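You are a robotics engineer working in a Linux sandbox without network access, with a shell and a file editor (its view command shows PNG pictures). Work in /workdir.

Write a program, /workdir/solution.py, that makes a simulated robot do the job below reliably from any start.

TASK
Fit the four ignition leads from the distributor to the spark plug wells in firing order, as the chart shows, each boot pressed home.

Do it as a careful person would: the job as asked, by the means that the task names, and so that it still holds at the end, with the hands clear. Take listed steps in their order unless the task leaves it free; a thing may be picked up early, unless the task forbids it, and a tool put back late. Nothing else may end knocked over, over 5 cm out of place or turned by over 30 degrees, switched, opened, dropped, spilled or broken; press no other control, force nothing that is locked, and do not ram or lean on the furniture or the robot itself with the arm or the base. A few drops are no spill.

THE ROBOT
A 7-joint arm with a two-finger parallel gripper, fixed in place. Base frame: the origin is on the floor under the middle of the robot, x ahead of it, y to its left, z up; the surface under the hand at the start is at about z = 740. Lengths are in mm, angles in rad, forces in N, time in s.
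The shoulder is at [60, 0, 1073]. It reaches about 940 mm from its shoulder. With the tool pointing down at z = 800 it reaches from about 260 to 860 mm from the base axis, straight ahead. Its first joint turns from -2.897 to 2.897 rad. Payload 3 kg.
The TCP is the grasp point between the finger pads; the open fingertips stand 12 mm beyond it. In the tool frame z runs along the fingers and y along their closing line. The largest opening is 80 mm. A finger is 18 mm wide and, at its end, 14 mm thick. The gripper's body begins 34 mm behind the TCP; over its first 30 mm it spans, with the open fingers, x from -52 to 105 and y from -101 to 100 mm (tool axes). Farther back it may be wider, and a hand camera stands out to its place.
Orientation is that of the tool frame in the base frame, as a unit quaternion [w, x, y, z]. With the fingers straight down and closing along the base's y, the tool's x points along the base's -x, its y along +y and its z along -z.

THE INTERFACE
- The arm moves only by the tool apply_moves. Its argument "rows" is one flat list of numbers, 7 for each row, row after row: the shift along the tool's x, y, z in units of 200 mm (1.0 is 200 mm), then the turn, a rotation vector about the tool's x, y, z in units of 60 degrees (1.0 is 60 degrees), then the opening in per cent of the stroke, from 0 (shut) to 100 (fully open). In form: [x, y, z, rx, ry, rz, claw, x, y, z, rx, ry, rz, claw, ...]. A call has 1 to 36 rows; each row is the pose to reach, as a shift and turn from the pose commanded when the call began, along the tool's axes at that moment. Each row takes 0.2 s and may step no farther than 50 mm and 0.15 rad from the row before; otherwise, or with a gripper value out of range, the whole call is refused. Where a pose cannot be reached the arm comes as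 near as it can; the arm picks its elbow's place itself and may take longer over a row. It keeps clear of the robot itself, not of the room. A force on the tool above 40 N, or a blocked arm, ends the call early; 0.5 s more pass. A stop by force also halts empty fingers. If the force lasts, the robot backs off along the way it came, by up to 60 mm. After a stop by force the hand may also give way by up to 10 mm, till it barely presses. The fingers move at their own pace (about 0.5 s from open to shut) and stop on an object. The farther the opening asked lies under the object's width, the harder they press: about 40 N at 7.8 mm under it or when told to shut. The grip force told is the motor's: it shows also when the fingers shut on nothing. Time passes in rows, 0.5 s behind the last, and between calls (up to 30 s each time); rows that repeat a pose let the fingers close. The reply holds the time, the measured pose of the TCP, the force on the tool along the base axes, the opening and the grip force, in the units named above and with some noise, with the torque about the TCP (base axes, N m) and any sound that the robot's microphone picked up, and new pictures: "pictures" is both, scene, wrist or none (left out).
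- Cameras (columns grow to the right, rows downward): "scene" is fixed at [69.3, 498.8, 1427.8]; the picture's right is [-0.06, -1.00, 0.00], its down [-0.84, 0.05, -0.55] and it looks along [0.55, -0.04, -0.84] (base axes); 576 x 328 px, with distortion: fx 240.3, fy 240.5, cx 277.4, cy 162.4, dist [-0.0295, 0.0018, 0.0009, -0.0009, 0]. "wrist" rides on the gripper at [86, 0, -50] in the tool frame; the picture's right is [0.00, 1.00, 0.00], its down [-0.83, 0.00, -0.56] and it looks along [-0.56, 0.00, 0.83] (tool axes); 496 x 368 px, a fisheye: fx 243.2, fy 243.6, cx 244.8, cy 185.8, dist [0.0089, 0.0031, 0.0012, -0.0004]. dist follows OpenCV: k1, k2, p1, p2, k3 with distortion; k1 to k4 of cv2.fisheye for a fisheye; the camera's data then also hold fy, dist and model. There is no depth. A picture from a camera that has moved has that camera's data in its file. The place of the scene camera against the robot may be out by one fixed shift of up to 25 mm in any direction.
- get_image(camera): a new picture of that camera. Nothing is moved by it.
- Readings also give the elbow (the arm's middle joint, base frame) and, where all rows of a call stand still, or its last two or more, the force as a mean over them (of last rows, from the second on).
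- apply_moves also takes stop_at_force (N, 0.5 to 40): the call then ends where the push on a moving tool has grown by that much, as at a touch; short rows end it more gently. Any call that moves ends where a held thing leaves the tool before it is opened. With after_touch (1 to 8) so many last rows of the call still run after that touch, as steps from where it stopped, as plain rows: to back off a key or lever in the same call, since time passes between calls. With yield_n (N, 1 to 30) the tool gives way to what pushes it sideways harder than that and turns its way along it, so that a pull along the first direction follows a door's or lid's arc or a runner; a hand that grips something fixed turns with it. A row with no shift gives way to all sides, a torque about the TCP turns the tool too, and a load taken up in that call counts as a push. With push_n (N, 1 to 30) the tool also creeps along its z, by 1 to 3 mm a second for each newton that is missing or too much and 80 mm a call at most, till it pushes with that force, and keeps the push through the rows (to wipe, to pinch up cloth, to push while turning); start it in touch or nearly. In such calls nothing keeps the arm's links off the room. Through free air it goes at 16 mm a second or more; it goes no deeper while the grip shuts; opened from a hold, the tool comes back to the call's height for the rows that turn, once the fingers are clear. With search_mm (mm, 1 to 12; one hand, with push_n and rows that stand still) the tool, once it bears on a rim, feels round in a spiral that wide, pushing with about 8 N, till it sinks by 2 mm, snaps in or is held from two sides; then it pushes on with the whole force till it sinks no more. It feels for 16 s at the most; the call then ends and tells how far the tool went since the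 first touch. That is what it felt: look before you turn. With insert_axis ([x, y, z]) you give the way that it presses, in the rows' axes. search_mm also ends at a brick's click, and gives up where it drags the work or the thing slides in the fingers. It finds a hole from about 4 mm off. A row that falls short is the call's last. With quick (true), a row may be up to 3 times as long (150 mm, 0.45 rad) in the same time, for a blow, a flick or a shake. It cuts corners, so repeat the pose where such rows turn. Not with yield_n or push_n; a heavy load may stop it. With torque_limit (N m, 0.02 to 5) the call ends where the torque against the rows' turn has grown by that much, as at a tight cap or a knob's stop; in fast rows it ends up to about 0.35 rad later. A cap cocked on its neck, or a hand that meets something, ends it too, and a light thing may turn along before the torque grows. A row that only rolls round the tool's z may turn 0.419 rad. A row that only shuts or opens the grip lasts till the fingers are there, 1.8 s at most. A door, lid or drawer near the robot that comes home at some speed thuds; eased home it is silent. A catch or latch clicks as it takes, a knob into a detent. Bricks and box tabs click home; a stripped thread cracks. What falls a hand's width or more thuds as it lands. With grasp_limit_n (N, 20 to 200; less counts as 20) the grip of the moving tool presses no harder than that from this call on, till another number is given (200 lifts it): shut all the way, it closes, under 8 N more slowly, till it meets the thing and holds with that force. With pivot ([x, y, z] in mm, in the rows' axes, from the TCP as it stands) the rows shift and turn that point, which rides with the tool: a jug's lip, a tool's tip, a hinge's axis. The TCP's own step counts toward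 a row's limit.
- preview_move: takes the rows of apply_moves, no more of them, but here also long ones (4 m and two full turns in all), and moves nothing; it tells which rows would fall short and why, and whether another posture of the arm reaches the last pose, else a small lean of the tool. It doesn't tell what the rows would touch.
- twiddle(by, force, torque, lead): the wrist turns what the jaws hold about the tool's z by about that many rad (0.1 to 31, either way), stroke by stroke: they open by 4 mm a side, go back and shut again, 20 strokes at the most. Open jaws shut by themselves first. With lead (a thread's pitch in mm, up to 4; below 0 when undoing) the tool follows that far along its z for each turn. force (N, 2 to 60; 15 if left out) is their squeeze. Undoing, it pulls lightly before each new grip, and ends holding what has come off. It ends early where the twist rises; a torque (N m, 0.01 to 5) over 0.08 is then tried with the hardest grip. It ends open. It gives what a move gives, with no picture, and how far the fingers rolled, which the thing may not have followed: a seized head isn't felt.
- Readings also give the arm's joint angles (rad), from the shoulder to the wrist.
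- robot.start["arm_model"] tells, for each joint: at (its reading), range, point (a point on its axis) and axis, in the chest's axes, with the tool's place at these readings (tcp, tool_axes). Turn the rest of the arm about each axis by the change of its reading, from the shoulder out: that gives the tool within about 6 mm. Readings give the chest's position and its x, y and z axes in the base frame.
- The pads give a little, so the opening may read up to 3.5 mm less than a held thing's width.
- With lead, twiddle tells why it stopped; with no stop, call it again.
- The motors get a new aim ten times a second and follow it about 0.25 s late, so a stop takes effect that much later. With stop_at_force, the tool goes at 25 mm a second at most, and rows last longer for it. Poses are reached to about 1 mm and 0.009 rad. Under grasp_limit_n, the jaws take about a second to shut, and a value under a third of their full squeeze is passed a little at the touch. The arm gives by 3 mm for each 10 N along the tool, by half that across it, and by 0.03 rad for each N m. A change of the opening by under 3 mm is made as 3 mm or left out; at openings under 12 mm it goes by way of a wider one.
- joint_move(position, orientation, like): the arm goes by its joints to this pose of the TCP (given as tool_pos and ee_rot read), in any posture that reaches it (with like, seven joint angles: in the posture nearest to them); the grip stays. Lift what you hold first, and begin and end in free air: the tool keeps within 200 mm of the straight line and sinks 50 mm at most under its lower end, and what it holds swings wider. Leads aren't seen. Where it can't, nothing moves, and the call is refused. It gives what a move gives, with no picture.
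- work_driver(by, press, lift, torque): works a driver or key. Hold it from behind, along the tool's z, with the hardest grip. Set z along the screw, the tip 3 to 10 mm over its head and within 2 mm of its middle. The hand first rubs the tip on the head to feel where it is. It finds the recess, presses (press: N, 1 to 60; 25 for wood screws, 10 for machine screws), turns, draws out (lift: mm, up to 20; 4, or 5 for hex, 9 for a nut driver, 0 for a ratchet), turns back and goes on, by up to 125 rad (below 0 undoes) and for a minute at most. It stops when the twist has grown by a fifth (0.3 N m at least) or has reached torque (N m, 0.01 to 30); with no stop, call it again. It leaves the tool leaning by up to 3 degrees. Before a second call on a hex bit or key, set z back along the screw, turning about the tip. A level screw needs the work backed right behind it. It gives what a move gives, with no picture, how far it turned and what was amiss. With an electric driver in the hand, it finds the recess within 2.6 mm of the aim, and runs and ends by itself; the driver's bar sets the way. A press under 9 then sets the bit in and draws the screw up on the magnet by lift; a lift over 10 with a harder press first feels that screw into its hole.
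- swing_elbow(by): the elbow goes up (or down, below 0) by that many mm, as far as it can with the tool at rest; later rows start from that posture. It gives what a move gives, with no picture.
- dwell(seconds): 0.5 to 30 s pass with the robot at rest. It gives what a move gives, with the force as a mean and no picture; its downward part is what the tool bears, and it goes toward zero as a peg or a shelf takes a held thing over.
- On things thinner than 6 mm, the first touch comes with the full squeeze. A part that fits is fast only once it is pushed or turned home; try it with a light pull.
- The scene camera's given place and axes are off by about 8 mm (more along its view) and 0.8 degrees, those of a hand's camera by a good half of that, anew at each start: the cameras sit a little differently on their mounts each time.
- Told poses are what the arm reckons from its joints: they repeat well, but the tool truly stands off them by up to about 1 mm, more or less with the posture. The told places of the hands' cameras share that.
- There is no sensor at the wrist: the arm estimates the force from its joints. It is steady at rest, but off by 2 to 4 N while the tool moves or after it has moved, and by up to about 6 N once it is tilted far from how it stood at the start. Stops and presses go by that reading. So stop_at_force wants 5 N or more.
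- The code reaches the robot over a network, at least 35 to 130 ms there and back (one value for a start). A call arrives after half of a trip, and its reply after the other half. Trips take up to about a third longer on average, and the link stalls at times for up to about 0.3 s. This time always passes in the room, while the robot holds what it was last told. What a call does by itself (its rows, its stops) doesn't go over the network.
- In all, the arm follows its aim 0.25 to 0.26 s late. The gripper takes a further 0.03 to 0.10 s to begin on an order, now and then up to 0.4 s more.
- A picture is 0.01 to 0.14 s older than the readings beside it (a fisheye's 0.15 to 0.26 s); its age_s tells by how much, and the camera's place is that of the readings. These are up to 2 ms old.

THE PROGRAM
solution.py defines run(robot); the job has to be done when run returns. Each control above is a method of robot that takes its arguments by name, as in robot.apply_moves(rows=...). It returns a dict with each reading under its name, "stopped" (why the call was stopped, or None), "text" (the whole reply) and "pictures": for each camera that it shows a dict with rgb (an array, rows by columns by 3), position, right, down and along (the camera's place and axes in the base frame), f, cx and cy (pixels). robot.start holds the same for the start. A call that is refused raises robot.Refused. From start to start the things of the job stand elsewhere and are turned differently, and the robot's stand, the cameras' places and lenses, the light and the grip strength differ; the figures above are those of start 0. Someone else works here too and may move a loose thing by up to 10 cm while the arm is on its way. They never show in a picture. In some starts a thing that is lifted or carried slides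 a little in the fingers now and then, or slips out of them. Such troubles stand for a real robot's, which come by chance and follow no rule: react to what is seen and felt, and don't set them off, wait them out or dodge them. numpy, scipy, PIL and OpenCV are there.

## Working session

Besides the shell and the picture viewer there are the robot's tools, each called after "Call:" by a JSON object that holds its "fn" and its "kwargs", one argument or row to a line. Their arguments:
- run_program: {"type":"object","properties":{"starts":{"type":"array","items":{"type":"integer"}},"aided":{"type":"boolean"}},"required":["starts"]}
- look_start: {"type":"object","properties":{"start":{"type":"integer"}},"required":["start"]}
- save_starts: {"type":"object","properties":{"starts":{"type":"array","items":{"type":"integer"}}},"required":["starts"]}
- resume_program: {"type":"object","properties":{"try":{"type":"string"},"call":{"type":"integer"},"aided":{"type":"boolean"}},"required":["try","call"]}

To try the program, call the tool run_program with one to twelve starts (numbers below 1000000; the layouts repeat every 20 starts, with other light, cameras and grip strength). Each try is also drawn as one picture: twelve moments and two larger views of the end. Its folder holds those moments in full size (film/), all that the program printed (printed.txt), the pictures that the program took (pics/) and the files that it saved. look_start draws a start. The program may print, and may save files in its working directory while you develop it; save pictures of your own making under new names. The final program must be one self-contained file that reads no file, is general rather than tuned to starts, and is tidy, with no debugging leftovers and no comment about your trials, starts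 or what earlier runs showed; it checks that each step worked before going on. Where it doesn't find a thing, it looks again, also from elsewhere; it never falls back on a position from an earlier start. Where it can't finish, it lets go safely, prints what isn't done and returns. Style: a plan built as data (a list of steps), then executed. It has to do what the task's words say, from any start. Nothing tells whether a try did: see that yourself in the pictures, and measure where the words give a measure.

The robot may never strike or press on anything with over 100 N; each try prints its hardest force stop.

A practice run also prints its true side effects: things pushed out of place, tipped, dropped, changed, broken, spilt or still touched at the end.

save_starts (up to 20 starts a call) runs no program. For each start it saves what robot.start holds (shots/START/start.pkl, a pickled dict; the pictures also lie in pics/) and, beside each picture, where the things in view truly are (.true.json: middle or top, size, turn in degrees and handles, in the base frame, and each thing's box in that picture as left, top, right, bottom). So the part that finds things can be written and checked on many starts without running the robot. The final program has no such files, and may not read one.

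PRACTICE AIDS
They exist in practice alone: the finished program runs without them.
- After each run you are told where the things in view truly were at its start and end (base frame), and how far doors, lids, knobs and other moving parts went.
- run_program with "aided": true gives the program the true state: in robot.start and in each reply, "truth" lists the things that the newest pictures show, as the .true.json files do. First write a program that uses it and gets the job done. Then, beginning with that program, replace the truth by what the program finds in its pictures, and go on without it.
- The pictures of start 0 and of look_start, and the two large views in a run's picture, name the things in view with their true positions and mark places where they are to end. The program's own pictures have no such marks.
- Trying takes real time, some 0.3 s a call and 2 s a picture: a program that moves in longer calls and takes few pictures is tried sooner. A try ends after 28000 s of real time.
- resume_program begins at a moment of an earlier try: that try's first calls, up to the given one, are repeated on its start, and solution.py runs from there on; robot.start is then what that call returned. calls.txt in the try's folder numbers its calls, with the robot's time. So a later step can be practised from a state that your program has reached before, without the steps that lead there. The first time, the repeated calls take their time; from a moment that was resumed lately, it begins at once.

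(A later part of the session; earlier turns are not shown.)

Call:
{"fn": "run_program", "kwargs": {
  "starts": [0,8,9],
  "aided": true
}}

```text
start 0: the program ran to its end; ended at 77 s after 46 calls; force stops 0; side effects: ht lead d boot is still touched; picture: runs/010_start0/film.png
truly, at the start (base frame, mm): ignition lead middle [193.0, 645.0, 744.0]; spark plug boot middle [80.0, 620.0, 749.0], turned -66.0 degrees; distributor boot middle [105.0, 581.0, 748.0], turned -67.0 degrees; ignition lead middle [165.0, 548.0, 744.0]; spark plug boot middle [55.0, 512.0, 749.0], turned -60.0 degrees; distributor boot middle [83.0, 475.0, 748.0], turned -60.0 degrees; ignition lead middle [439.0, 231.0, 789.0]; spark plug boot middle [376.0, 167.0, 750.0], turned -38.0 degrees; distributor boot middle [416.0, 143.0, 748.0], turned -38.0 degrees; ignition lead middle [591.0, 43.0, 744.0]; spark plug boot middle [476.0, 47.0, 749.0], turned -81.0 degrees; distributor boot middle [490.0, 3.0, 748.0], turned -81.0 degrees
truly, at the end (base frame, mm): ignition lead middle [193.0, 645.0, 744.0]; spark plug boot middle [80.0, 620.0, 749.0], turned -66.0 degrees; distributor boot middle [105.0, 581.0, 748.0], turned -67.0 degrees; ignition lead middle [165.0, 548.0, 744.0]; spark plug boot middle [55.0, 512.0, 749.0], turned -60.0 degrees; distributor boot middle [83.0, 475.0, 748.0], turned -60.0 degrees; ignition lead middle [439.0, 231.0, 789.0]; spark plug boot middle [376.0, 167.0, 750.0], turned -38.0 degrees; distributor boot middle [416.0, 143.0, 748.0], turned -38.0 degrees; ignition lead middle [282.0, 445.0, 938.0]; spark plug boot middle [263.0, 451.0, 822.0], turned -46.0 degrees; distributor boot middle [297.0, 425.0, 835.0],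 turned -44.0 degrees; firing order chart middle [516.0, 662.0, 873.0], turned -43.0 degrees
seat_plug 1 the boot did not go home

start 8: the program ran to its end; ended at 119 s after 86 calls; force stops 0; side effects: ht lead d boot is still touched; picture: runs/010_start8/film.png
truly, at the start (base frame, mm): ignition lead middle [114.0, 622.0, 744.0]; spark plug boot middle [18.0, 558.0, 749.0], turned -45.0 degrees; distributor boot middle [55.0, 530.0, 748.0], turned -45.0 degrees; ignition lead middle [194.0, 525.0, 744.0]; spark plug boot middle [92.0, 472.0, 749.0], turned -51.0 degrees; distributor boot middle [126.0, 440.0, 748.0], turned -51.0 degrees; ignition lead middle [671.0, 233.0, 744.0]; spark plug boot middle [555.0, 233.0, 749.0], turned -78.0 degrees; distributor boot middle [571.0, 189.0, 748.0], turned -78.0 degrees; ignition lead middle [658.0, 48.0, 744.0]; spark plug boot middle [546.0, 21.0, 749.0], turned -65.0 degrees; distributor boot middle [572.0, -18.0, 748.0], turned -65.0 degrees; firing order chart middle [515.0, 658.0, 873.0], turned -55.0 degrees
truly, at the end (base frame, mm): ignition lead middle [114.0, 622.0, 744.0]; spark plug boot middle [18.0, 558.0, 749.0], turned -45.0 degrees; distributor boot middle [55.0, 530.0, 748.0], turned -45.0 degrees; ignition lead middle [194.0, 525.0, 744.0]; spark plug boot middle [92.0, 472.0, 749.0], turned -51.0 degrees; ignition lead middle [671.0, 233.0, 744.0]; spark plug boot middle [555.0, 233.0, 749.0], turned -78.0 degrees; distributor boot middle [571.0, 189.0, 748.0], turned -78.0 degrees; ignition lead middle [280.0, 449.0, 935.0]; spark plug boot middle [263.0, 452.0, 818.0], turned -46.0 degrees; distributor boot middle [295.0, 426.0, 835.0], turned -44.0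 degrees; firing order chart middle [515.0, 658.0, 873.0], turned -55.0 degrees
seat_plug 1 the boot did not go home

start 9: the program ran to its end; ended at 122 s after 78 calls; force stops 0; side effects: none; picture: runs/010_start9/film.png
truly, at the start (base frame, mm): ignition lead middle [688.0, -27.0, 744.0]; spark plug boot middle [636.0, 76.0, 749.0], turned -142.0 degrees; distributor boot middle [604.0, 43.0, 748.0], turned -142.0 degrees; ignition lead middle [555.0, -109.0, 744.0]; spark plug boot middle [492.0, -27.0, 749.0], turned -149.0 degrees; distributor boot middle [456.0, -57.0, 748.0], turned -148.0 degrees; ignition lead middle [324.0, -474.0, 744.0]; spark plug boot middle [230.0, -403.0, 749.0], turned -101.0 degrees; distributor boot middle [227.0, -449.0, 748.0], turned -101.0 degrees; ignition lead middle [210.0, -561.0, 744.0]; spark plug boot middle [104.0, -516.0, 749.0], turned -102.0 degrees; distributor boot middle [101.0, -562.0, 748.0], turned -102.0 degrees
truly, at the end (base frame, mm): ignition lead middle [688.0, -27.0, 744.0]; spark plug boot middle [636.0, 76.0, 749.0], turned -142.0 degrees; distributor boot middle [604.0, 43.0, 748.0], turned -142.0 degrees; ignition lead middle [555.0, -109.0, 744.0]; spark plug boot middle [492.0, -27.0, 749.0], turned -149.0 degrees; distributor boot middle [456.0, -57.0, 748.0], turned -148.0 degrees; ignition lead middle [324.0, -474.0, 744.0]; spark plug boot middle [230.0, -403.0, 749.0], turned -101.0 degrees; distributor boot middle [227.0, -449.0, 748.0], turned -101.0 degrees; ignition lead middle [523.0, -208.0, 933.0]; spark plug boot middle [522.0, -193.0, 813.0], turned -126.0 degrees; distributor boot middle [501.0, -229.0, 835.0], turned -122.0 degrees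; firing order chart middle [695.0, -480.0, 873.0], turned -130.0 degrees
seat_pin 1 the boot can't be taken
```

```bash
cd /workdir && ls && ls runs | tail -20 && wc -l src/*.py dev/hooks.py && cat runs/010_start0/notes.txt | head -100
```

```text
build.py
dev
lib.py
pics
runs
shots
solution.py
src
start0
tmp
tools.py
002_start0
003_start0
004_start0
005_start0
006_start0
007_start0
008_start0
008_start1
008_start2
008_start3
008_start4
008_start5
008_start6
008_start7
008_start8
008_start9
009_start0
010_start0
010_start8
010_start9
   95 src/a_head.py
  122 src/b_view.py
  179 src/c_engine.py
  232 src/d_leads.py
  101 src/e_room.py
  191 src/f_arm.py
  263 src/g_plan.py
  238 src/h_job.py
   36 dev/hooks.py
 1457 total
   pic 0 wrist 
   pic 1 scene 
   mv 2.90 [ 384.6  402.4 1063.6] err [-0.35  0.62  0.2 ] F [-0.3 -1.3 -0.2] w 80.00 q [ 0.77  0.13  0.13  1.88 -0.02  1.48  0.02]  
   pic 2 wrist 
   mv 5.70 [366.9 406.8 956.8] err [-0.17 -0.    0.41] F [-0.6  0.7 -0.1] w 80.00 q [0.78 0.07 0.1  2.3  0.22 0.83 1.17]  
   pic 3 wrist 
   mv 8.20 [417.  439.  955.4] err [-0.18 -0.38  0.22] F [ 0.2 -0.6 -0.1] w 80.00 q [0.84 0.63 0.03 1.43 0.04 1.77 0.08]  
   pic 4 wrist 
   mv 10.80 [387.2 370.7 944.1] err [0.26 0.18 0.22] F [-0.1 -0.5 -0.2] w 80.00 q [ 0.79  0.03  0.06  2.39 -0.    0.72 -0.99]  
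   pic 5 wrist 
   mv 12.90 [353.7 403.3 935.9] err [-0.4   0.28  0.13] F [-0.2 -1.6  1.1] w 80.00 q [ 0.85  0.02  0.14  2.48 -0.78  0.56 -1.41]  
   pic 6 wrist 
   mv 15.70 [198.4 540.6 975.8] err [-0.48 -0.25 -0.13] F [-0.2 -0.9  0.2] w 80.00 q [ 1.29  0.22  0.04  2.   -0.07  1.08 -0.24]  
   pic 7 wrist 
   mv 18.00 [ 63.  639.5 965.8] err [-0.23 -0.06 -0.73] F [-0.2  0.4 -1.4] w 80.00 q [1.53 0.46 0.02 1.68 0.1  1.15 0.55]  
   pic 8 wrist 
   mv 21.30 [517.7 211.6 975.8] err [ 0.12 -0.6   0.27] F [-0.4 -0.4 -0.2] w 80.00 q [ 0.45  0.07 -0.05  2.22  0.12  1.01  0.5 ]  
   pic 9 wrist 
   mv 23.60 [625.   72.2 965.8] err [ 0.44 -0.48 -0.33] F [ 0.4 -0.3  0.4] w 80.00 q [ 0.16  0.27 -0.02  1.96 -0.04  1.07 -0.27]  
   pic 10 wrist 
calibrate 48 rms 0.19 max 0.49 mount [-4.11 -3.15 -4.02  0.96 -1.03  0.56] z [350. 364. 810.]
chart [-88.5 230.1 -70. ] 2.00 0.62
   mv 28.00 [358.9 491.3 984. ] err [-0.44  0.18  0.22] F [-0.4 -0.3  0.3] w 80.00 q [ 1.04  0.09 -0.01  2.28 -0.11  0.52  0.3 ]  
   pic 11 wrist 
read (0, 2, 3, 1) [0.97 0.98 0.99 0.97] [0.97 0.8  0.99 0.78]
collar [125.6  37.7  34.3  34. ]
    found plug boot [ 157.5 -123.5  -59.8] [ 0.12 -0.99  0.01] 0.90
    found plug boot [-313.9 -108.3  -59.9] [-0.3  -0.95  0.02] 0.90
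    found distributor boot [ 204.  -120.1  -61. ] [ 0.14 -0.99  0.01] 0.89
    found distributor boot [-329.2  -28.9  -61.4] [-0.36 -0.93  0.05] 0.89
    found plug boot [-374.   -13.4  -61.5] [-0.4  -0.91  0.02] 0.88
    found distributor boot [-270.5 -120.4  -61. ] [-0.3  -0.95  0.04] 0.86
    found plug boot [ 312.2 -134.8  -58.6] [-0.61 -0.78  0.1 ] 0.86
    found distributor boot [ 351.2 -163.2  -64.2] [-0.51 -0.85 -0.09] 0.76
STEP seat_plug1
   options 0 999 0 999
   options 2 3.65 59 0.00
   mv 37.80 [472.3  92.2 849.6] err [-0.45 -0.74 -0.4 ] F [-0.8  0.4 -0.3] w 80.00 q [ 0.23  0.09 -0.01  2.66  0.01  0.39  1.19]  
   pic 12 wrist seat_plug1
   mv 42.30 [482.5   2.8 849.6] err [-0.21 -0.4  -0.5 ] F [ 0.2  0.1 -0.5] w 80.00 q [-0.08  0.09  0.08  2.65 -0.02  0.39 -1.18]  
   pic 13 wrist seat_plug1
    found plug boot [ 309.5 -136.6  -59.6] [-0.62 -0.78  0.07] 0.89
    found plug boot [ 204.8 -102.8  -67.4] [ 0.1  -0.59  0.8 ] 0.78
    found plug boot [ 362.8 -142.6  -62.6] [-0.64 -0.76  0.1 ] 0.51
  truth study est-true [-0.39 -0.07  1.07] tilt 90.07 90 yaw -81.00
   options 2 3.65 59 0.00
  move cost 14.33 alpha 40.00 [ 6.6  0.  19.2] ([323.0, -122.0, -53.0], -36.0, [0.0, 50.0]) ([-123.0, -7.0, 19.0], 0.0, [0.0, -40.0])
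   mv 44.60 [482.3   2.4 849.1] err [0.  0.1 0.1] F [ 0.1  0.2 -0.5] w 32.00 q [-0.08  0.09  0.08  2.65 -0.02  0.39 -1.18]  
   mv 46.70 [518.1  58.9 916.6] err [-0.19 -0.35  0.11] F [0.  1.1 0.1] w 32.00 q [-0.31  0.26  0.45  2.14 -0.09  1.25 -0.5 ]  
   mv 48.70 [ 516.4   53.5 1090. ] err [ 0.27  0.06 -0.02] F [ 0.7 -0.2  0.2] w 32.00 q [-0.57  0.42  0.84  1.62 -0.18  2.1   0.18]  
   mv 50.20 [516.4  53.5 811.2] err [ 0.37  0.66 -0.2 ] F [-0.9  0.1 -0.1] w 32.00 q [-0.45  0.82  0.65  1.79 -0.38  1.61  0.27]  
   pic 14 wrist seat_plug1
   mv 51.90 [496.4  50.3 767.7] err [-0.11 -0.4   0.31] F [-0.3 -0.5 -0.6] w 32.00 q [-0.44  0.86  0.61  1.85 -0.41  1.5   0.28]  
   mv 53.30 [491.4  49.5 756.8] err [-0.3  -0.39 -0.12] F [-2.2 -0.3  0.2] w 32.00 q [-0.44  0.87  0.6   1.87 -0.43  1.47  0.29]  
   pic 15 wrist seat_plug1
   mv 54.90 [491.1  49.1 756.7] err [-0.1  0.   0. ] F [-2.  -0.5  0.1] w 11.30 q [-0.44  0.87  0.6   1.87 -0.43  1.47  0.29]  
   mv 62.70 [ 260.3  439.7 1090. ] err [ 43.6 -27.   -3.1] F [-0.1 -0.6 -1.3] w 11.30 q [ 0.15 -0.68  0.99  2.65  0.81  0.4  -0.2 ]  
   mv 64.40 [ 260.3  439.7 1090. ] err [-0.32 -0.1  -0.32] F [-0.8 -1.2  0.4] w 11.30 q [ 0.26 -0.68  1.02  2.67  0.76  0.3  -0.1 ]  
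   pic 16 wrist seat_plug1
   mv 69.30 [258.  445.9 864.3] err [ 0.06  0.37 -0.  ] F [-0.2 -0.5  0. ] w 17.60 q [-1.05 -0.46  2.37  2.73  0.2  -0.51  0.48]  
   pic 17 wrist seat_plug1
  truth held est-true [ 0.03 -0.61 -1.29] tilt 0.52 1 yaw -46.00
   mv 70.50 [258.1 446.  859.3] err [-0.03  0.39 -0.04] F [-1.  -1.   1.5] w 17.90 q [-1.08 -0.47  2.4   2.72  0.23 -0.52  0.46]  
   mv 72.10 [258.1 446.  850.8] err [ 0.17 -0.01  0.26] F [ 0.4 -0.4 -0.7] w 17.90 q [-1.1  -0.5   2.43  2.72  0.21 -0.55  0.48]  
  try 0.00 0.00 True [ 0.17 -0.01 -5.74]
   mv 74.50 [258.3 446.  824.3] err [-0.1 -0.1 13.7] F [ 0.6 -2.   9.2] w 17.90 q [-0.95 -0.66  2.22  2.71 -0.09 -0.57  0.83]  
  press [ 0.07 -0.11  9.16] False
   mv 75.80 [258.2 445.9 823.4] err [ 0.1  0.  13.2] F [ 0.3 -3.3 18.8] w 17.90 q [-1.01 -0.62  2.3   2.71  0.02 -0.58  0.73]  
  press [ 0.17 -0.11  7.76] False
   mv 76.70 [258.3 445.9 840.4] err [-0.1   0.2  -3.76] F [ 2.6 -1.6  8.1] w 17.90 q [-1.   -0.62  2.3   2.71  0.02 -0.57  0.73]  
```

```bash
cd /workdir && cat src/a_head.py src/b_view.py src/c_engine.py
```

```text
"""Fit four ignition leads between the distributor and the spark plug wells.

Lengths are in mm and angles in rad, in the robot's base frame unless a name says otherwise.
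The engine frame has its origin on the valve cover midway between the wells; u runs from
well 1 to well 4 and v toward the distributor.
"""
from dataclasses import dataclass
from functools import cached_property
from itertools import permutations

import cv2
import numpy as np
from scipy import ndimage
from scipy.optimize import least_squares
from scipy.spatial import cKDTree
from scipy.spatial.transform import Rotation

DEG = np.pi / 180
UP = np.array([0.0, 0.0, 1.0])

TABLE_Z = 740.0
COVER_HEIGHT = 70.0
WELLS = np.array([[u, 0.0, 0.0] for u in (-123, -41, 41, 123)])
TOWERS = np.array([[20, 98, 26.4], [-20, 98, 26.4], [-20, 138, 26.4], [20, 138, 26.4]])  # clockwise
CHART_LEAN = 28 * DEG
CHART_TOWERS = np.array([[26, 148], [-26, 148], [-26, 200], [26, 200]])  # across and up its face, clockwise


class Trouble(Exception):
    """A step did not work."""


# ---------------------------------------------------------------- geometry

def unit(v):
    v = np.asarray(v, float)
    return v / np.maximum(np.linalg.norm(v, axis=-1, keepdims=True), 1e-12)


def norm(v):
    return np.linalg.norm(v, axis=-1)


def wrap(angle):
    return (angle + np.pi) % (2 * np.pi) - np.pi


def level(azimuth):
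    """The level unit vector with this azimuth."""
    return np.stack([np.cos(azimuth), np.sin(azimuth), np.zeros_like(azimuth)], -1)


def azimuth_of(v):
    return np.arctan2(v[..., 1], v[..., 0])


def turn(rotvec):
    return Rotation.from_rotvec(rotvec).as_matrix()


def rotvec_of(matrix):
    return Rotation.from_matrix(matrix).as_rotvec()


def swing(a, b):
    """The rotation vector of the shortest turn that takes direction a to direction b."""
    axis = np.cross(a, b)
    return unit(axis) * np.arctan2(norm(axis), np.sum(a * b, -1))[..., None]


def across(axis):
    """Two unit vectors at right angles to this axis and to each other."""
    first = unit(np.cross(axis, np.where(np.abs(axis[..., 2:]) < 0.9, UP, [1.0, 0, 0])))
    return first, np.cross(axis, first)


def lean(heading, tilt):
    """Tool axes with the fingers tilted from straight down toward the heading, the camera behind."""
    z = np.sin(tilt) * level(heading) - np.cos(tilt) * UP
    x = -np.cos(tilt) * level(heading) - np.sin(tilt) * UP
    return np.stack([x, np.cross(z, x), z], -1)


def lattice(*ticks):
    """All combinations of these coordinates, one in each row."""
    return np.stack(np.meshgrid(*ticks, indexing="ij"), -1).reshape(-1, len(ticks)).astype(float)


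def span(low, high, step):
    return np.linspace(low, high, int(round((high - low) / step)) + 1)


def ramp(x, zero, one):
    return np.clip((x - zero) / (one - zero), 0, 1)


# ---------------------------------------------------------------- pictures

class View:
    """A picture, its camera and the colour classes of its pixels."""

    def __init__(self, picture, tool=None, opening=80.0):
        self.picture, self.tool, self.opening = picture, tool, opening
        self.focal = np.array([picture["f"], picture.get("fy", picture["f"])])
        self.middle = np.array([picture["cx"], picture["cy"]])
        self.remount(np.zeros(6))

    def remount(self, mount):
        """Correct the told place of the camera by a shift and a turn along its own axes."""
        told = np.array([self.picture[name] for name in ("right", "down", "along")], float).T
        self.position = np.array(self.picture["position"], float) + told @ mount[:3]
        self.axes = told @ turn(mount[3:])
        return self

    def project(self, points):
        x, y, z = np.moveaxis((points - self.position) @ self.axes, -1, 0)
        k = self.picture.get("dist", np.zeros(5))
        if self.picture.get("model") == "fisheye":
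            radius = np.hypot(x, y) + 1e-9
            angle = np.arctan2(radius, z)
            a2 = angle * angle
            scale = angle * (1 + a2 * (k[0] + a2 * (k[1] + a2 * (k[2] + a2 * k[3])))) / radius
        else:
            z = np.maximum(z, 1e-3)
            r2 = np.minimum((x * x + y * y) / (z * z), 3)
            scale = (1 + r2 * (k[0] + r2 * k[1])) / z
        return np.stack([x * scale, y * scale], -1) * self.focal + self.middle

    def sample(self, image, points):
        """The values of an image of this view where these points show; 0 outside it."""
        return pick(image, self.project(points))

    @cached_property
    def colour(self):
        return cv2.GaussianBlur(np.asarray(self.picture["rgb"], np.float32), (0, 0), 0.6)

    @cached_property
    def shares(self):
        """The shares of red, green and blue in each pixel."""
        lifted = self.colour + 6
        return np.moveaxis(lifted / lifted.sum(-1, keepdims=True), -1, 0)

    @cached_property
    def seen(self):
        """1 where the picture shows the room and not the hand or the lens's rim."""
        rows, columns = np.indices(self.colour.shape[:2])
        mask = np.ones(rows.shape, np.uint8)
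        if self.tool is not None:
            mask[np.hypot(columns - self.middle[0], rows - self.middle[1]) > 1.07 * self.focal[0]] = 0
            for part in hand_outline(self.opening):
                pixels = self.project(self.tool[0] + part @ self.tool[1].T)
                cv2.fillConvexPoly(mask, cv2.convexHull(pixels.round().astype(np.int32)), 0)
        return cv2.erode(mask, np.ones((5, 5), np.uint8), borderValue=0).astype(np.float32)

    @cached_property
    def red(self):
        r, g, _ = self.shares
        return ramp(r - g, 0.17, 0.3) * self.seen

    @cached_property
    def blue(self):
        r, g, b = self.shares
        return ramp(b - np.maximum(r, g), 0.03, 0.11) * self.seen

    @cached_property
    def green(self):
        r, g, b = self.shares
        return ramp(g - (r + b) / 2, 0.02, 0.04) * ramp(g - np.maximum(r, b), -0.03, 0) * self.seen

    @cached_property
    def cable(self):
        r, g, b = self.shares
        return ramp(b - np.maximum(r, g), 0.09, 0.19) * self.seen

    @cached_property
    def ridge(self):
        """Like cable, but highest along the middle of a thin stripe."""
        fine, wide = (cv2.GaussianBlur(self.cable, (0, 0), sigma) for sigma in (1.5, 9))
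        return 1.4 * fine * (1 - 0.7 * wide)

    @cached_property
    def opponent(self):
        """Brightness and two colour differences, for finding edges."""
        mix = np.array([[1 / 3, 1 / 3, 1 / 3], [-1.25, 2.5, -1.25], [0.8, 0, -0.8]], np.float32)
        return cv2.GaussianBlur(self.colour, (0, 0), 0.6) @ mix.T

    @cached_property
    def brass(self):
        r, g, b = self.shares
        return ramp(g - b, 0.08, 0.15) * ramp(r - g, -0.02, 0.03) * ramp(r - g, 0.36, 0.26) * self.seen

    @cached_property
    def rubber(self):
        r, g, b = self.shares
        grey = ramp(np.abs(g - (r + b) / 2), 0.048, 0.018) * ramp(np.abs(r - b - 0.04), 0.14, 0.07)
        return grey * ramp(self.colour.max(-1), 115, 80) * self.seen


def pick(image, pixels):
    """Interpolate an image at any array of pixel places."""
    flat = pixels.reshape(-1, 2).astype(np.float32)
    count = len(flat)
    sheet = np.concatenate([flat, np.zeros((1024 - count % 1024, 2), np.float32)]).reshape(-1, 1024, 2)
    values = cv2.remap(image, sheet, None, cv2.INTER_LINEAR)
    return values.reshape((-1,) + image.shape[2:])[:count].reshape(pixels.shape[:-1] + image.shape[2:])


def hand_outline(opening):
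    """Convex parts, in the tool frame, of what the wrist camera sees of the hand."""
    gap = opening / 2
    parts = [lattice((-60, 22), (y, y + 21), (-70, -29)) for y in range(-105, 105, 21)]
    for side in (-1, 1):
        pad = lattice((-10, 10), side * np.array([gap - 1, gap + 15]), (-8, 13))
        root = lattice((-12, 12), side * np.array([gap + 8, gap + 29]), (-40, -24))
        parts += [pad, root, np.concatenate([pad[pad[:, 2] < 0], root[root[:, 2] > -30]])]
    return parts


# ---------------------------------------------------------------- finding the engine

@dataclass
class Frame:
    """An upright frame; its second axis has this azimuth."""
    origin: np.ndarray
    azimuth: float

    @property
    def axes(self):
        return np.column_stack([level(self.azimuth - np.pi / 2), level(self.azimuth), UP])

    def world(self, local):
        return self.origin + np.asarray(local, float) @ self.axes.T

    def local(self, world):
        return (world - self.origin) @ self.axes


def placed(frames, local):
    """Points of a pattern placed in each of many frames, given as rows of x, y, z and azimuth."""
    u, v = level(frames[:, 3] - np.pi / 2)[:, None], level(frames[:, 3])[:, None]
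    return frames[:, None, :3] + local[:, :1] * u + local[:, 1:2] * v + local[:, 2:] * UP


def engine_match(view, frames):
    """How well (up to 1) the red cover, its rings and the blue plate show in each of these frames."""
    ring = np.concatenate([well + 12.5 * level(span(0, 300, 60) * DEG) for well in WELLS])
    cover = np.concatenate([lattice((-148, -97, -67, -15, 15, 67, 97, 148), (-36, -10, 18), [0]),
                            lattice(WELLS[:, 0], (22, 37), [0])])
    beside = np.concatenate([lattice(span(-150, 150, 50), (-78, 66), [0]), lattice((-180, 180), (-30, 0, 30), [0])])
    plate = lattice((-165, -125, -85, 85, 125, 165), (110, 150), [-61])
    red, blue = 2 * view.red - view.seen, 2 * view.blue - view.seen
    terms = ((red, cover, 0.4), (red, ring, -0.15), (red, beside, -0.25), (blue, plate, 0.2))
    return sum(weight * view.sample(image, placed(frames, pattern)).mean(1) for image, pattern, weight in terms)


def climb(score, seeds, steps, rounds=4, keep=12):
    """Maximise a score of rows of numbers by ever finer lattices round the best rows."""
    moves = lattice(*[(-step, 0, step) if step else [0] for step in steps])
    rows = seeds[np.argsort(-score(seeds))[:keep]]
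    for size in np.repeat(0.5 ** np.arange(rounds), 2):
        tried = rows[:, None] + size * moves
        values = score(tried.reshape(-1, len(steps))).reshape(len(rows), -1)
        rows, best = tried[np.arange(len(rows)), values.argmax(1)], values.max(1)
    order = np.argsort(-best)
    return rows[order], best[order]


def spot_engine(view):
    """The likeliest engine frame in one picture, and its score."""
    height = TABLE_Z + COVER_HEIGHT
    places = lattice(span(-900, 900, 14), span(-900, 900, 14), [height])
    places = places[view.sample(cv2.dilate(view.red, np.ones((9, 9))), places) > 0.5]
    if not len(places):
        return None, -1.0
    azimuths = span(0, 352, 8) * DEG
    seeds = np.column_stack([np.repeat(places, len(azimuths), 0), np.tile(azimuths, len(places))])
    rows, scores = climb(lambda frames: engine_match(view, frames), seeds, (8, 8, 0, 4 * DEG), keep=30)
    return Frame(rows[0, :3], rows[0, 3]), scores[0]


def patch(view, image, centre, reach, step):
    """A square of the level plane round a point, as seen from above; rows go along x."""
    ticks = span(-reach, reach, step)
    points = (centre + lattice(ticks, ticks, [0])).reshape(len(ticks), len(ticks), 3)
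    return view.sample(image, points), points


def find_ring(view, centre, is_well, reach):
    """The pixel at the middle of the well's or tower's ring near a point; None if it doesn't show."""
    step, size = 0.25, 18.0 if is_well else 7.0
    red, green, _ = np.moveaxis(view.colour, -1, 0)
    image, points = patch(view, red - green if is_well else green, centre, size + reach, step)
    if patch(view, view.seen, centre, size, 2)[0].mean() < 0.97:
        return None
    ticks = span(-size, size, step)
    radius = np.hypot(*np.meshgrid(ticks, ticks))
    if is_well:
        shapes = [(radius > 15) + 0.7 * ((radius > 7.5) & (radius < 10))]
    else:
        shapes = [(radius < 5.0) * np.where(radius > 3.5, 1.0, inner) for inner in (-0.4, 0.2, 1.0)]
    blur = 0.9 * norm(centre - view.position) / view.focal[0] / step
    scores = np.max([cv2.matchTemplate(image, cv2.GaussianBlur(shape.astype(np.float32), (0, 0), blur),
                                       cv2.TM_CCOEFF_NORMED) for shape in shapes], 0)
    row, column = np.unravel_index(scores.argmax(), scores.shape)
    if scores.max() < 0.6 or min(row, column) == 0 or max(row, column) == len(scores) - 1:
        return None
    return view.project(points[row + len(ticks) // 2, column + len(ticks) // 2])


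def calibrate(views, engine):
    """Fit the wrist camera's mount, the engine's frame and its eight sockets to several views."""
    nominal = np.concatenate([WELLS, TOWERS])

    def unpack(x):
        frame = Frame(engine.origin + x[6:9], engine.azimuth + x[9] / 200)
        return x[:6] / [1, 1, 1, 200, 200, 200], frame, frame.world(nominal + x[10:].reshape(-1, 3))

    def misfit(x):
        mount, _, sockets = unpack(x)
        errors = [view.remount(mount).project(sockets[index]) - pixel for view, index, pixel in sightings]
        return np.concatenate(errors + [x[:6] / 20, x[8:9] / 3, x[10:] / 1.5])

    x = np.zeros(10 + nominal.size)
    for reach, count in ((16, 4), (6, 8), (3, 8)):
        mount, _, sockets = unpack(x)
        sightings = [(view, index, find_ring(view.remount(mount), sockets[index], index < 4, reach))
                     for view in views for index in range(count)]
        sightings = [sighting for sighting in sightings if sighting[2] is not None]
        fit = least_squares(misfit, x, loss="soft_l1", f_scale=0.6)
        x = fit.x
    errors = np.abs(misfit(x)[:2 * len(sightings)])
    note("calibrate", len(sightings), "rms", np.sqrt(np.mean(errors ** 2)), "max", errors.max(), "mount", x[:6], "z", unpack(x)[1].origin)  # DEV
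    if len(sightings) < 20 or np.median(errors) > 1:
        raise Trouble("the engine does not show clearly enough")
    return unpack(x)


def on_chart(points):
    """Points given across and up the chart's face, in the frame at the middle of its lower edge."""
    return points @ np.array([[1, 0, 0], [0, np.sin(CHART_LEAN), np.cos(CHART_LEAN)]])


def spot_chart(views, engine):
    """The frame of the chart that stands behind the engine, found by its red strip."""
    strip = on_chart(np.concatenate([lattice(span(-154, 154, 22), (27, 84)), lattice((-154, -82, 0, 82, 154), [56])]))
    around = on_chart(np.concatenate([lattice(span(-154, 154, 22), (12, 99)),
                                      lattice([-169, *WELLS[:, 0], 169], (44, 68))]))

    def score(frames):
        return np.mean([view.sample(2 * view.red - view.seen, placed(frames, pattern)).mean(1) * sign
                        for view in views for pattern, sign in ((strip, 1), (around, -1))], 0)

    seeds = lattice(span(-300, 300, 25), span(140, 400, 13), [-COVER_HEIGHT], span(-40, 40, 8) * DEG)
    seeds = np.column_stack([engine.world(seeds[:, :3]), engine.azimuth + seeds[:, 3]])
    rows, scores = climb(score, seeds, (10, 10, 0, 4 * DEG))
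    note("chart", engine.local(rows[0, :3]), wrap(rows[0, 3] - engine.azimuth) / DEG, scores[0])  # DEV
    if scores[0] < 0.15:
        raise Trouble("the chart is not in sight")
    return Frame(rows[0, :3], rows[0, 3])


def read_chart(views, chart):
    """The cylinders' numbers round the chart's distributor, clockwise from 1.

    The figures on the drawn cap are compared with the figures 1 to 4 on the drawn cover.
    """
    disc = lattice(span(-1, 1, 0.1), span(-1, 1, 0.1))
    disc = disc[norm(disc) <= 1]

    def glyphs(view, centres, radius):
        points = chart.world(on_chart(centres[:, None] + radius * disc))
        grey = view.sample(view.colour[..., 1], points)
        return unit(grey - grey.mean(1, keepdims=True)) * (view.sample(view.seen, points).min() > 0.99)

    figures = unit([sum(glyphs(view, np.array([[u, 56]]), 19.5)[0] for view in views) for u in WELLS[:, 0]])
    shifts = lattice(span(-5, 5, 1), span(-5, 5, 1))
    likeness = np.array([np.max([(glyphs(view, centre + shifts, 14) @ figures.T).max(0) for view in views], 0)
                         for centre in CHART_TOWERS])
    ranked = sorted(permutations(range(4)), key=lambda order: -likeness[range(4), order].sum())
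    best, second = (likeness[range(4), order] for order in ranked[:2])
    note("read", ranked[0], best, second)  # DEV
    if best.min() < 0.6 or best.sum() - second.sum() < 0.15:
        raise Trouble("the chart can't be read")
    return [int(number) + 1 for number in np.roll(ranked[0], -ranked[0].index(0))]


def collared_tower(views, towers):
    """The index of the tower with the white collar."""
    collar = 11.2 * level(span(0, 345, 15) * DEG) - 14 * UP
    brightness = np.median([view.sample(view.colour.min(-1) * view.seen, towers[:, None] + collar).mean(1)
                            for view in views], 0)
    note("collar", brightness)  # DEV
    if brightness.max() < 1.25 * np.sort(brightness)[-2]:
        raise Trouble("no tower shows a white collar")
    return int(brightness.argmax())
```

```bash
cd /workdir && cat src/d_leads.py src/e_room.py
```

```text
# ---------------------------------------------------------------- finding the leads

BOOT_BACK = 34.0  # from a boot's shoulder back to where the cable leaves it
CABLE_RADIUS = 3.5
CABLE_LENGTH = 344.0
TRACE_STEP = 8.0


@dataclass(frozen=True)
class Kind:
    name: str
    radius: float
    tip_radius: float
    tip_length: float
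    tip_colour: str


PLUG = Kind("plug boot", 9.5, 6.0, 28.0, "rubber")
PIN = Kind("distributor boot", 8.0, 3.25, 15.0, "brass")


@dataclass(eq=False)
class Boot:
    """A boot by the middle of its shoulder and the direction of its tip."""
    kind: Kind
    shoulder: np.ndarray
    axis: np.ndarray

    def at(self, along):
        return self.shoulder + np.multiply.outer(along, self.axis)

    @property
    def tip(self):
        return self.at(self.kind.tip_length)

    @property
    def tail(self):
        return self.at(-BOOT_BACK)

    @property
    def row(self):
        return np.concatenate([self.at(-12), self.axis])

    def balls(self):
        body, tip = span(-27, -3, 6), span(4, self.kind.tip_length - 4, 6)
        radii = np.repeat([self.kind.radius, self.kind.tip_radius], [len(body), len(tip)])
        return np.column_stack([self.at(np.concatenate([body, tip])), radii])

    def into(self, pose):
        return Boot(self.kind, (self.shoulder - pose[0]) @ pose[1], self.axis @ pose[1])

    def out_of(self, pose):
        return Boot(self.kind, pose[0] + pose[1] @ self.shoulder, pose[1] @ self.axis)


@dataclass(eq=False)
class Lead:
    """A lead's boots by their kind, as far as they were seen, and its cable's centre line."""
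    boots: dict
    line: np.ndarray

    def cable_balls(self):
        points = np.concatenate([self.line, (self.line[1:] + self.line[:-1]) / 2])
        return np.column_stack([points, np.full(len(points), CABLE_RADIUS)])


def boot_of(kind, row):
    return Boot(kind, row[:3] + 12 * unit(row[3:]), unit(row[3:]))


def directions(count):
    """Unit vectors spread evenly over the sphere."""
    height = 1 - (2 * np.arange(count) + 1) / count
    return np.sqrt(1 - height ** 2)[:, None] * level(2.39996 * np.arange(count)) + height[:, None] * UP


class Sight:
    """Several views of the room as it stands, and what they show together."""

    def __init__(self, views, engine):
        self.views, self.engine = views, engine

    def trust(self, view, points):
        """How much a view tells about these points: nothing if they are hidden, less from afar."""
        eye = self.engine.local(view.position)
        ray = self.engine.local(points) - eye + 1e-6
        weight = view.sample(view.seen, points) * np.minimum(1, 300 / norm(ray)) ** 2
        for box in (((-158, -45, -80), (158, 45, -2)), ((-33, 85, -80), (33, 151, 9))):
            near, far = np.sort((np.array(box).reshape(2, *[1] * (ray.ndim - 1), 3) - eye) / ray, 0)
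            weight = weight * (np.maximum(near.max(-1), 0) > np.minimum(far.min(-1), 1))
        return weight

    def vote(self, colour, points, doubt=0.3, along=None):
        """The share of the views that show this colour class at each point, or on a line along a direction."""
        weights = [self.trust(view, points) for view in self.views]
        if along is not None:
            weights = [weight * ramp(norm(np.cross(along, unit(points - view.position))), 0.1, 0.6)
                       for view, weight in zip(self.views, weights)]
        votes = sum(w * view.sample(getattr(view, colour), points) for view, w in zip(self.views, weights))
        return votes / (sum(weights) + doubt)

    def boot_match(self, kind, rows):
        """How well (up to 1) a boot shows in each of these poses, given as its middle and axis."""
        axis = unit(rows[:, 3:])
        shoulder = rows[:, :3] + 12 * axis
        radius, length = kind.radius, kind.tip_length
        terms = (("rubber", lattice((-25, -14, -4), (-0.6 * radius, 0.6 * radius)), 0.27),
                 (kind.tip_colour, lattice(length * np.array([0.35, 0.6, 0.82]), [0]), 0.25),
                 ("cable", lattice((-38, -44), [0]), 0.25),
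                 ("rubber", np.concatenate([lattice((-20, -7), (-radius - 4, radius + 4)),
                                            lattice([length / 2], (-kind.tip_radius - 5, kind.tip_radius + 5)),
                                            lattice([length + 5], (-2, 2))]), -0.23))
        total, weights = 0, 0.25
        for view in self.views:
            side = np.cross(axis, unit(shoulder - view.position))
            weight = self.trust(view, rows[:, :3]) * ramp(norm(side), 0.15, 0.7)
            for colour, pattern, share in terms:
                points = shoulder[:, None] + pattern[:, :1] * axis[:, None] + pattern[:, 1:] * unit(side)[:, None]
                total = total + weight * share * view.sample(2 * getattr(view, colour) - view.seen, points).mean(1)
            weights = weights + weight
        return total / weights

    def search(self, kind, seeds, keep=8):
        """The boots that the best of these seed poses lead to, each with its score, the best first."""
        random = np.random.default_rng(0)
        rows = seeds[np.argsort(-self.boot_match(kind, seeds))[:keep]]
        for size in np.geomspace(4, 0.7, 7):
            moves = random.normal(size=(60, 6)) * np.repeat([size, size / 22], 3) * (np.arange(60) > 0)[:, None]
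            tried = rows[:, None] + moves
            values = self.boot_match(kind, tried.reshape(-1, 6)).reshape(len(rows), -1)
            rows, scores = tried[np.arange(len(rows)), values.argmax(1)], values.max(1)
        return [(boot_of(kind, rows[index]), scores[index]) for index in np.argsort(-scores)]

    def boots_among(self, places, kinds=(PLUG, PIN)):
        """All boots whose middle lies at one of these places."""
        places = places[self.vote("rubber", places) > 0.55]
        axes = directions(160)
        seeds = np.hstack([np.repeat(places, len(axes), 0), np.tile(axes, (len(places), 1))])
        seeds = seeds[self.vote("cable", seeds[:, :3] - 28 * seeds[:, 3:]) > 0.4]
        found = []
        for kind in kinds if len(seeds) else ():
            scores = self.boot_match(kind, seeds)
            while scores.max() > 0.3:
                near = norm(seeds[:, :3] - seeds[scores.argmax(), :3]) < 17
                found.append(self.search(kind, seeds[near], keep=3)[0])
                scores[near] = 0
        boots = []
        for boot, score in sorted(found, key=lambda pair: -pair[1]):
            if score > 0.5 and all(norm(boot.at(-12) - other.balls()[:, :3]).min() > 12 for other in boots):
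                boots.append(boot)
                note("    found", boot.kind.name, self.engine.local(boot.shoulder), boot.axis @ self.engine.axes, score)  # DEV
        return [self.refine(boot) for boot in boots]

    def refine(self, boot, stiffness=None):
        """Fit a boot's outline to the edges in the views; stiffness holds it to its pose so far."""
        stiffness = 0.25 * np.eye(6) if stiffness is None else stiffness

        def moved(x):
            return boot_of(boot.kind, boot.row + x / [1, 1, 1, 25, 25, 25])

        def misfit(x):
            errors = [weight * np.sum((view.project(outline(moved(x), view)[0]) - pixels) * normals, 1)
                      for view, pixels, normals, weight in edges]
            return np.concatenate(errors + [stiffness @ x])

        x = np.zeros(6)
        for reach in (2.6, 1.8, 1.3):
            edges = []
            for view in self.views:
                points, outward, usable = outline(moved(x), view)
                pixels, normals, strength = nearest_edges(view, points, outward, reach)
                edges.append((view, pixels, normals, usable * strength * (self.trust(view, points) > 0.3)))
            x = least_squares(misfit, x, loss="soft_l1", f_scale=0.4).x
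        return moved(x)

    def trace(self, boot, other=None):
        """Follow the cable from a boot, toward its other boot if that is known; gives its centre line."""
        bends = np.concatenate([[[0, 0]]] + [size * level(span(0, 315, 45) * DEG + size)[:, :2] for size in (0.17, 0.4)])
        lines, headings, scores = boot.tail[None, None], -boot.axis[None], np.zeros(1)
        for remaining in span(CABLE_LENGTH - TRACE_STEP, 0, -TRACE_STEP):
            first, second = across(headings)
            tried = unit(headings[:, None] + bends[:, :1] * first[:, None] + bends[:, 1:] * second[:, None])
            points = lines[:, -1:] + TRACE_STEP * tried
            gains = self.vote("ridge", points, 0.8, tried) - 0.5 * norm(bends) ** 2
            gains -= ramp(self.engine.local(points)[..., 2] + COVER_HEIGHT, 3, -2)
            if other is not None:
                lead_in = min(remaining, 12)
                gains -= np.maximum(norm(points - other.at(-BOOT_BACK - lead_in)) - remaining + lead_in - 8, 0) / 10
            totals = (scores[:, None] + gains).ravel()
            order = np.argsort(-totals)
            order = order[np.sort(np.unique(points.reshape(-1, 3)[order] // 2.5, axis=0, return_index=True)[1])][:120]
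            lines = np.concatenate([lines[order // len(bends)], points.reshape(-1, 1, 3)[order]], 1)
            headings, scores = tried.reshape(-1, 3)[order], totals[order]
        return lines[0]


def outline(boot, view):
    """Points on a boot's outline in a view, the outward direction at each, and which of them can show."""
    kind, axis = boot.kind, boot.axis
    toward = unit(view.position - boot.shoulder)
    side = unit(np.cross(axis, toward))
    front = np.cross(side, axis)
    facing, broadside = toward @ axis, toward @ front
    along = np.concatenate([np.linspace(-23, -3, 7), np.linspace(3, kind.tip_length - 4, 7), [-37]])
    radii = np.repeat([kind.radius, kind.tip_radius, CABLE_RADIUS], [7, 7, 1])[:, None]
    beyond = np.where(along > 0, along, -26 - along)
    behind_body = (along * facing < 0) & (radii[:, 0] < kind.radius)
    usable = ~behind_body | (beyond * broadside > kind.radius * abs(facing))
    end_on = unit(boot.tip - view.position) @ axis
    onward = axis * np.sqrt(1 - end_on ** 2) + front * end_on
    ends = [boot.at(kind.tip_length - 3) + (kind.tip_radius - 3) * np.sign(end_on) * front + 3 * onward,
            boot.tail + CABLE_RADIUS * front,
            boot.shoulder + (kind.tip_radius if facing > 0 else kind.radius) * front]
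    end_use = [2.0 * (facing > -0.8), 2.0 * (-0.9 < facing < 0.6), 2.0 * (kind is PIN and abs(facing) < 0.8)]
    return (np.concatenate([boot.at(along) + radii * side, boot.at(along) - radii * side, ends]),
            np.array([side] * len(along) + [-side] * len(along) + [onward, onward, onward]),
            np.concatenate([usable, usable, end_use]))


def nearest_edges(view, points, outward, reach):
    """The strongest edge within reach (mm) of each point, the normal in the picture, and its strength."""
    pixels = view.project(points)
    per_mm = view.project(points + outward) - pixels
    normals = unit(per_mm)
    width = np.maximum(reach * norm(per_mm), 1.5)[:, None] * span(-1, 1, 0.05)
    line = pixels[:, None] + width[..., None] * normals[:, None]
    contrast = norm(pick(view.opponent, line + 0.8 * normals[:, None]) - pick(view.opponent, line - 0.8 * normals[:, None]))
    best = contrast.argmax(1)
    inside = (best > 0) & (best < width.shape[1] - 1)
    return line[np.arange(len(line)), best], normals, inside * ramp(contrast.max(1), 5, 22)


# ---------------------------------------------------------------- room for the hand

CAMERA_PLACE = np.array([86.0, 0.0, -50.0])
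CAMERA_SIGHT = unit([-0.56, 0.0, 0.83])


def balls(radius, *ticks):
    centres = lattice(*ticks)
    return np.column_stack([centres, np.full(len(centres), float(radius))])


def hand_balls(opening):
    """Balls (x, y, z, radius in the tool frame) that fill the fingers, and those that fill the rest."""
    sides = np.array([-1, 1])
    gap = opening / 2
    fingers = [balls(4, (-5.5, 5.5), np.outer(sides, [gap + 4, gap + 10]).ravel(), (-3, 8.5)),
               balls(8, (-3, 3), sides * (gap + 12), [-14]),
               balls(10, [0], sides * (gap + 17), [-27])]
    body = [balls(12, (-10, 10), span(-92, 92, 23), [-45]),
            balls(27, [0], span(-78, 78, 26), (-62, -90)),
            balls(10, (-30, -44), (-10, 10), (-58, -82)),
            balls(25, [98], [0], [-67]),
            balls(16, [68], [0], [-84]), balls(16, [44], [0], [-96]),
            balls(48, [0], [0], (-135, -170)), balls(72, [0], [0], (-215, -260))]
    return np.concatenate(fingers), np.concatenate(body)


def box_distance(points, low, high):
    excess = np.maximum(np.array(low) - points, points - np.array(high))
    return norm(np.maximum(excess, 0)) + np.minimum(excess.max(-1), 0)


def post_distance(points, top, radius):
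    """The distance to an upright cylinder that ends at this top."""
    side, above = norm(points[..., :2] - top[:2]) - radius, points[..., 2] - top[2]
    return np.hypot(np.maximum(side, 0), np.maximum(above, 0)) + np.minimum(np.maximum(side, above), 0)


class Room:
    """What the hand must not strike: table, engine and chart, and what it should not brush: the leads."""

    def __init__(self, engine):
        self.engine = engine
        self.chart = Frame(engine.world([0, 165, -COVER_HEIGHT]), engine.azimuth)
        self.chart_half_width = 330.0
        self.leads = []

    @property
    def table(self):
        return self.engine.origin[2] - COVER_HEIGHT

    def engine_distance(self, points):
        local = self.engine.local(points)
        return np.min([box_distance(local, (-159, -46, -80), (159, 46, 0)),
                       box_distance(local, (-164, -54, -80), (164, 51, -22)),
                       box_distance(local, (-186, -73, -80), (186, 172, -58)),
                       box_distance(local, (-52, 98, -80), (0, 138, -12)),
                       post_distance(local, np.array([0, 118, 10]), 42),
                       post_distance(np.abs(local - [0, 118, -80]), np.array([20, 20, 107]), 11)], 0)

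    def chart_distance(self, points):
        u, v, z = np.moveaxis(self.chart.local(points), -1, 0)
        face = z * np.sin(CHART_LEAN) - v * np.cos(CHART_LEAN)
        return np.max([face, np.abs(u) - self.chart_half_width, z - 270, v - 210], 0) - 6

    def solid_distance(self, points):
        return np.min([points[..., 2] - self.table, self.engine_distance(points), self.chart_distance(points)], 0)

    def boot_distance(self, but=None):
        return ball_distance([boot.balls() for lead in self.leads for boot in lead.boots.values() if boot is not but])

    def cable_distance(self, but=None):
        return ball_distance([lead.cable_balls() for lead in self.leads if lead is not but])

    def any_distance(self):
        parts = self.solid_distance, self.boot_distance(), self.cable_distance()
        return lambda points: np.min([distance(points) for distance in parts], 0)


def ball_distance(groups):
    """A function that gives the distance from points to the nearest of these balls, up to about 120 mm."""
    spheres = np.concatenate(groups + [np.zeros((1, 4))])
    tree, radii = cKDTree(spheres[:, :3]), np.append(spheres[:, 3], 0)

    def distance(points):
        gaps, nearest = tree.query(points, distance_upper_bound=120)
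        return np.minimum(gaps, 120) - radii[nearest]

    return distance


def carried(places, axes, points):
    """Tool-frame points at each of many poses."""
    return places[:, None] + points[:, :3] @ axes.transpose(0, 2, 1)


def clearance(distance, places, axes, parts):
    """The least gap between these balls and what the distance function describes, at each pose."""
    return (distance(carried(places, axes, parts)) - parts[:, 3]).min(1)
```

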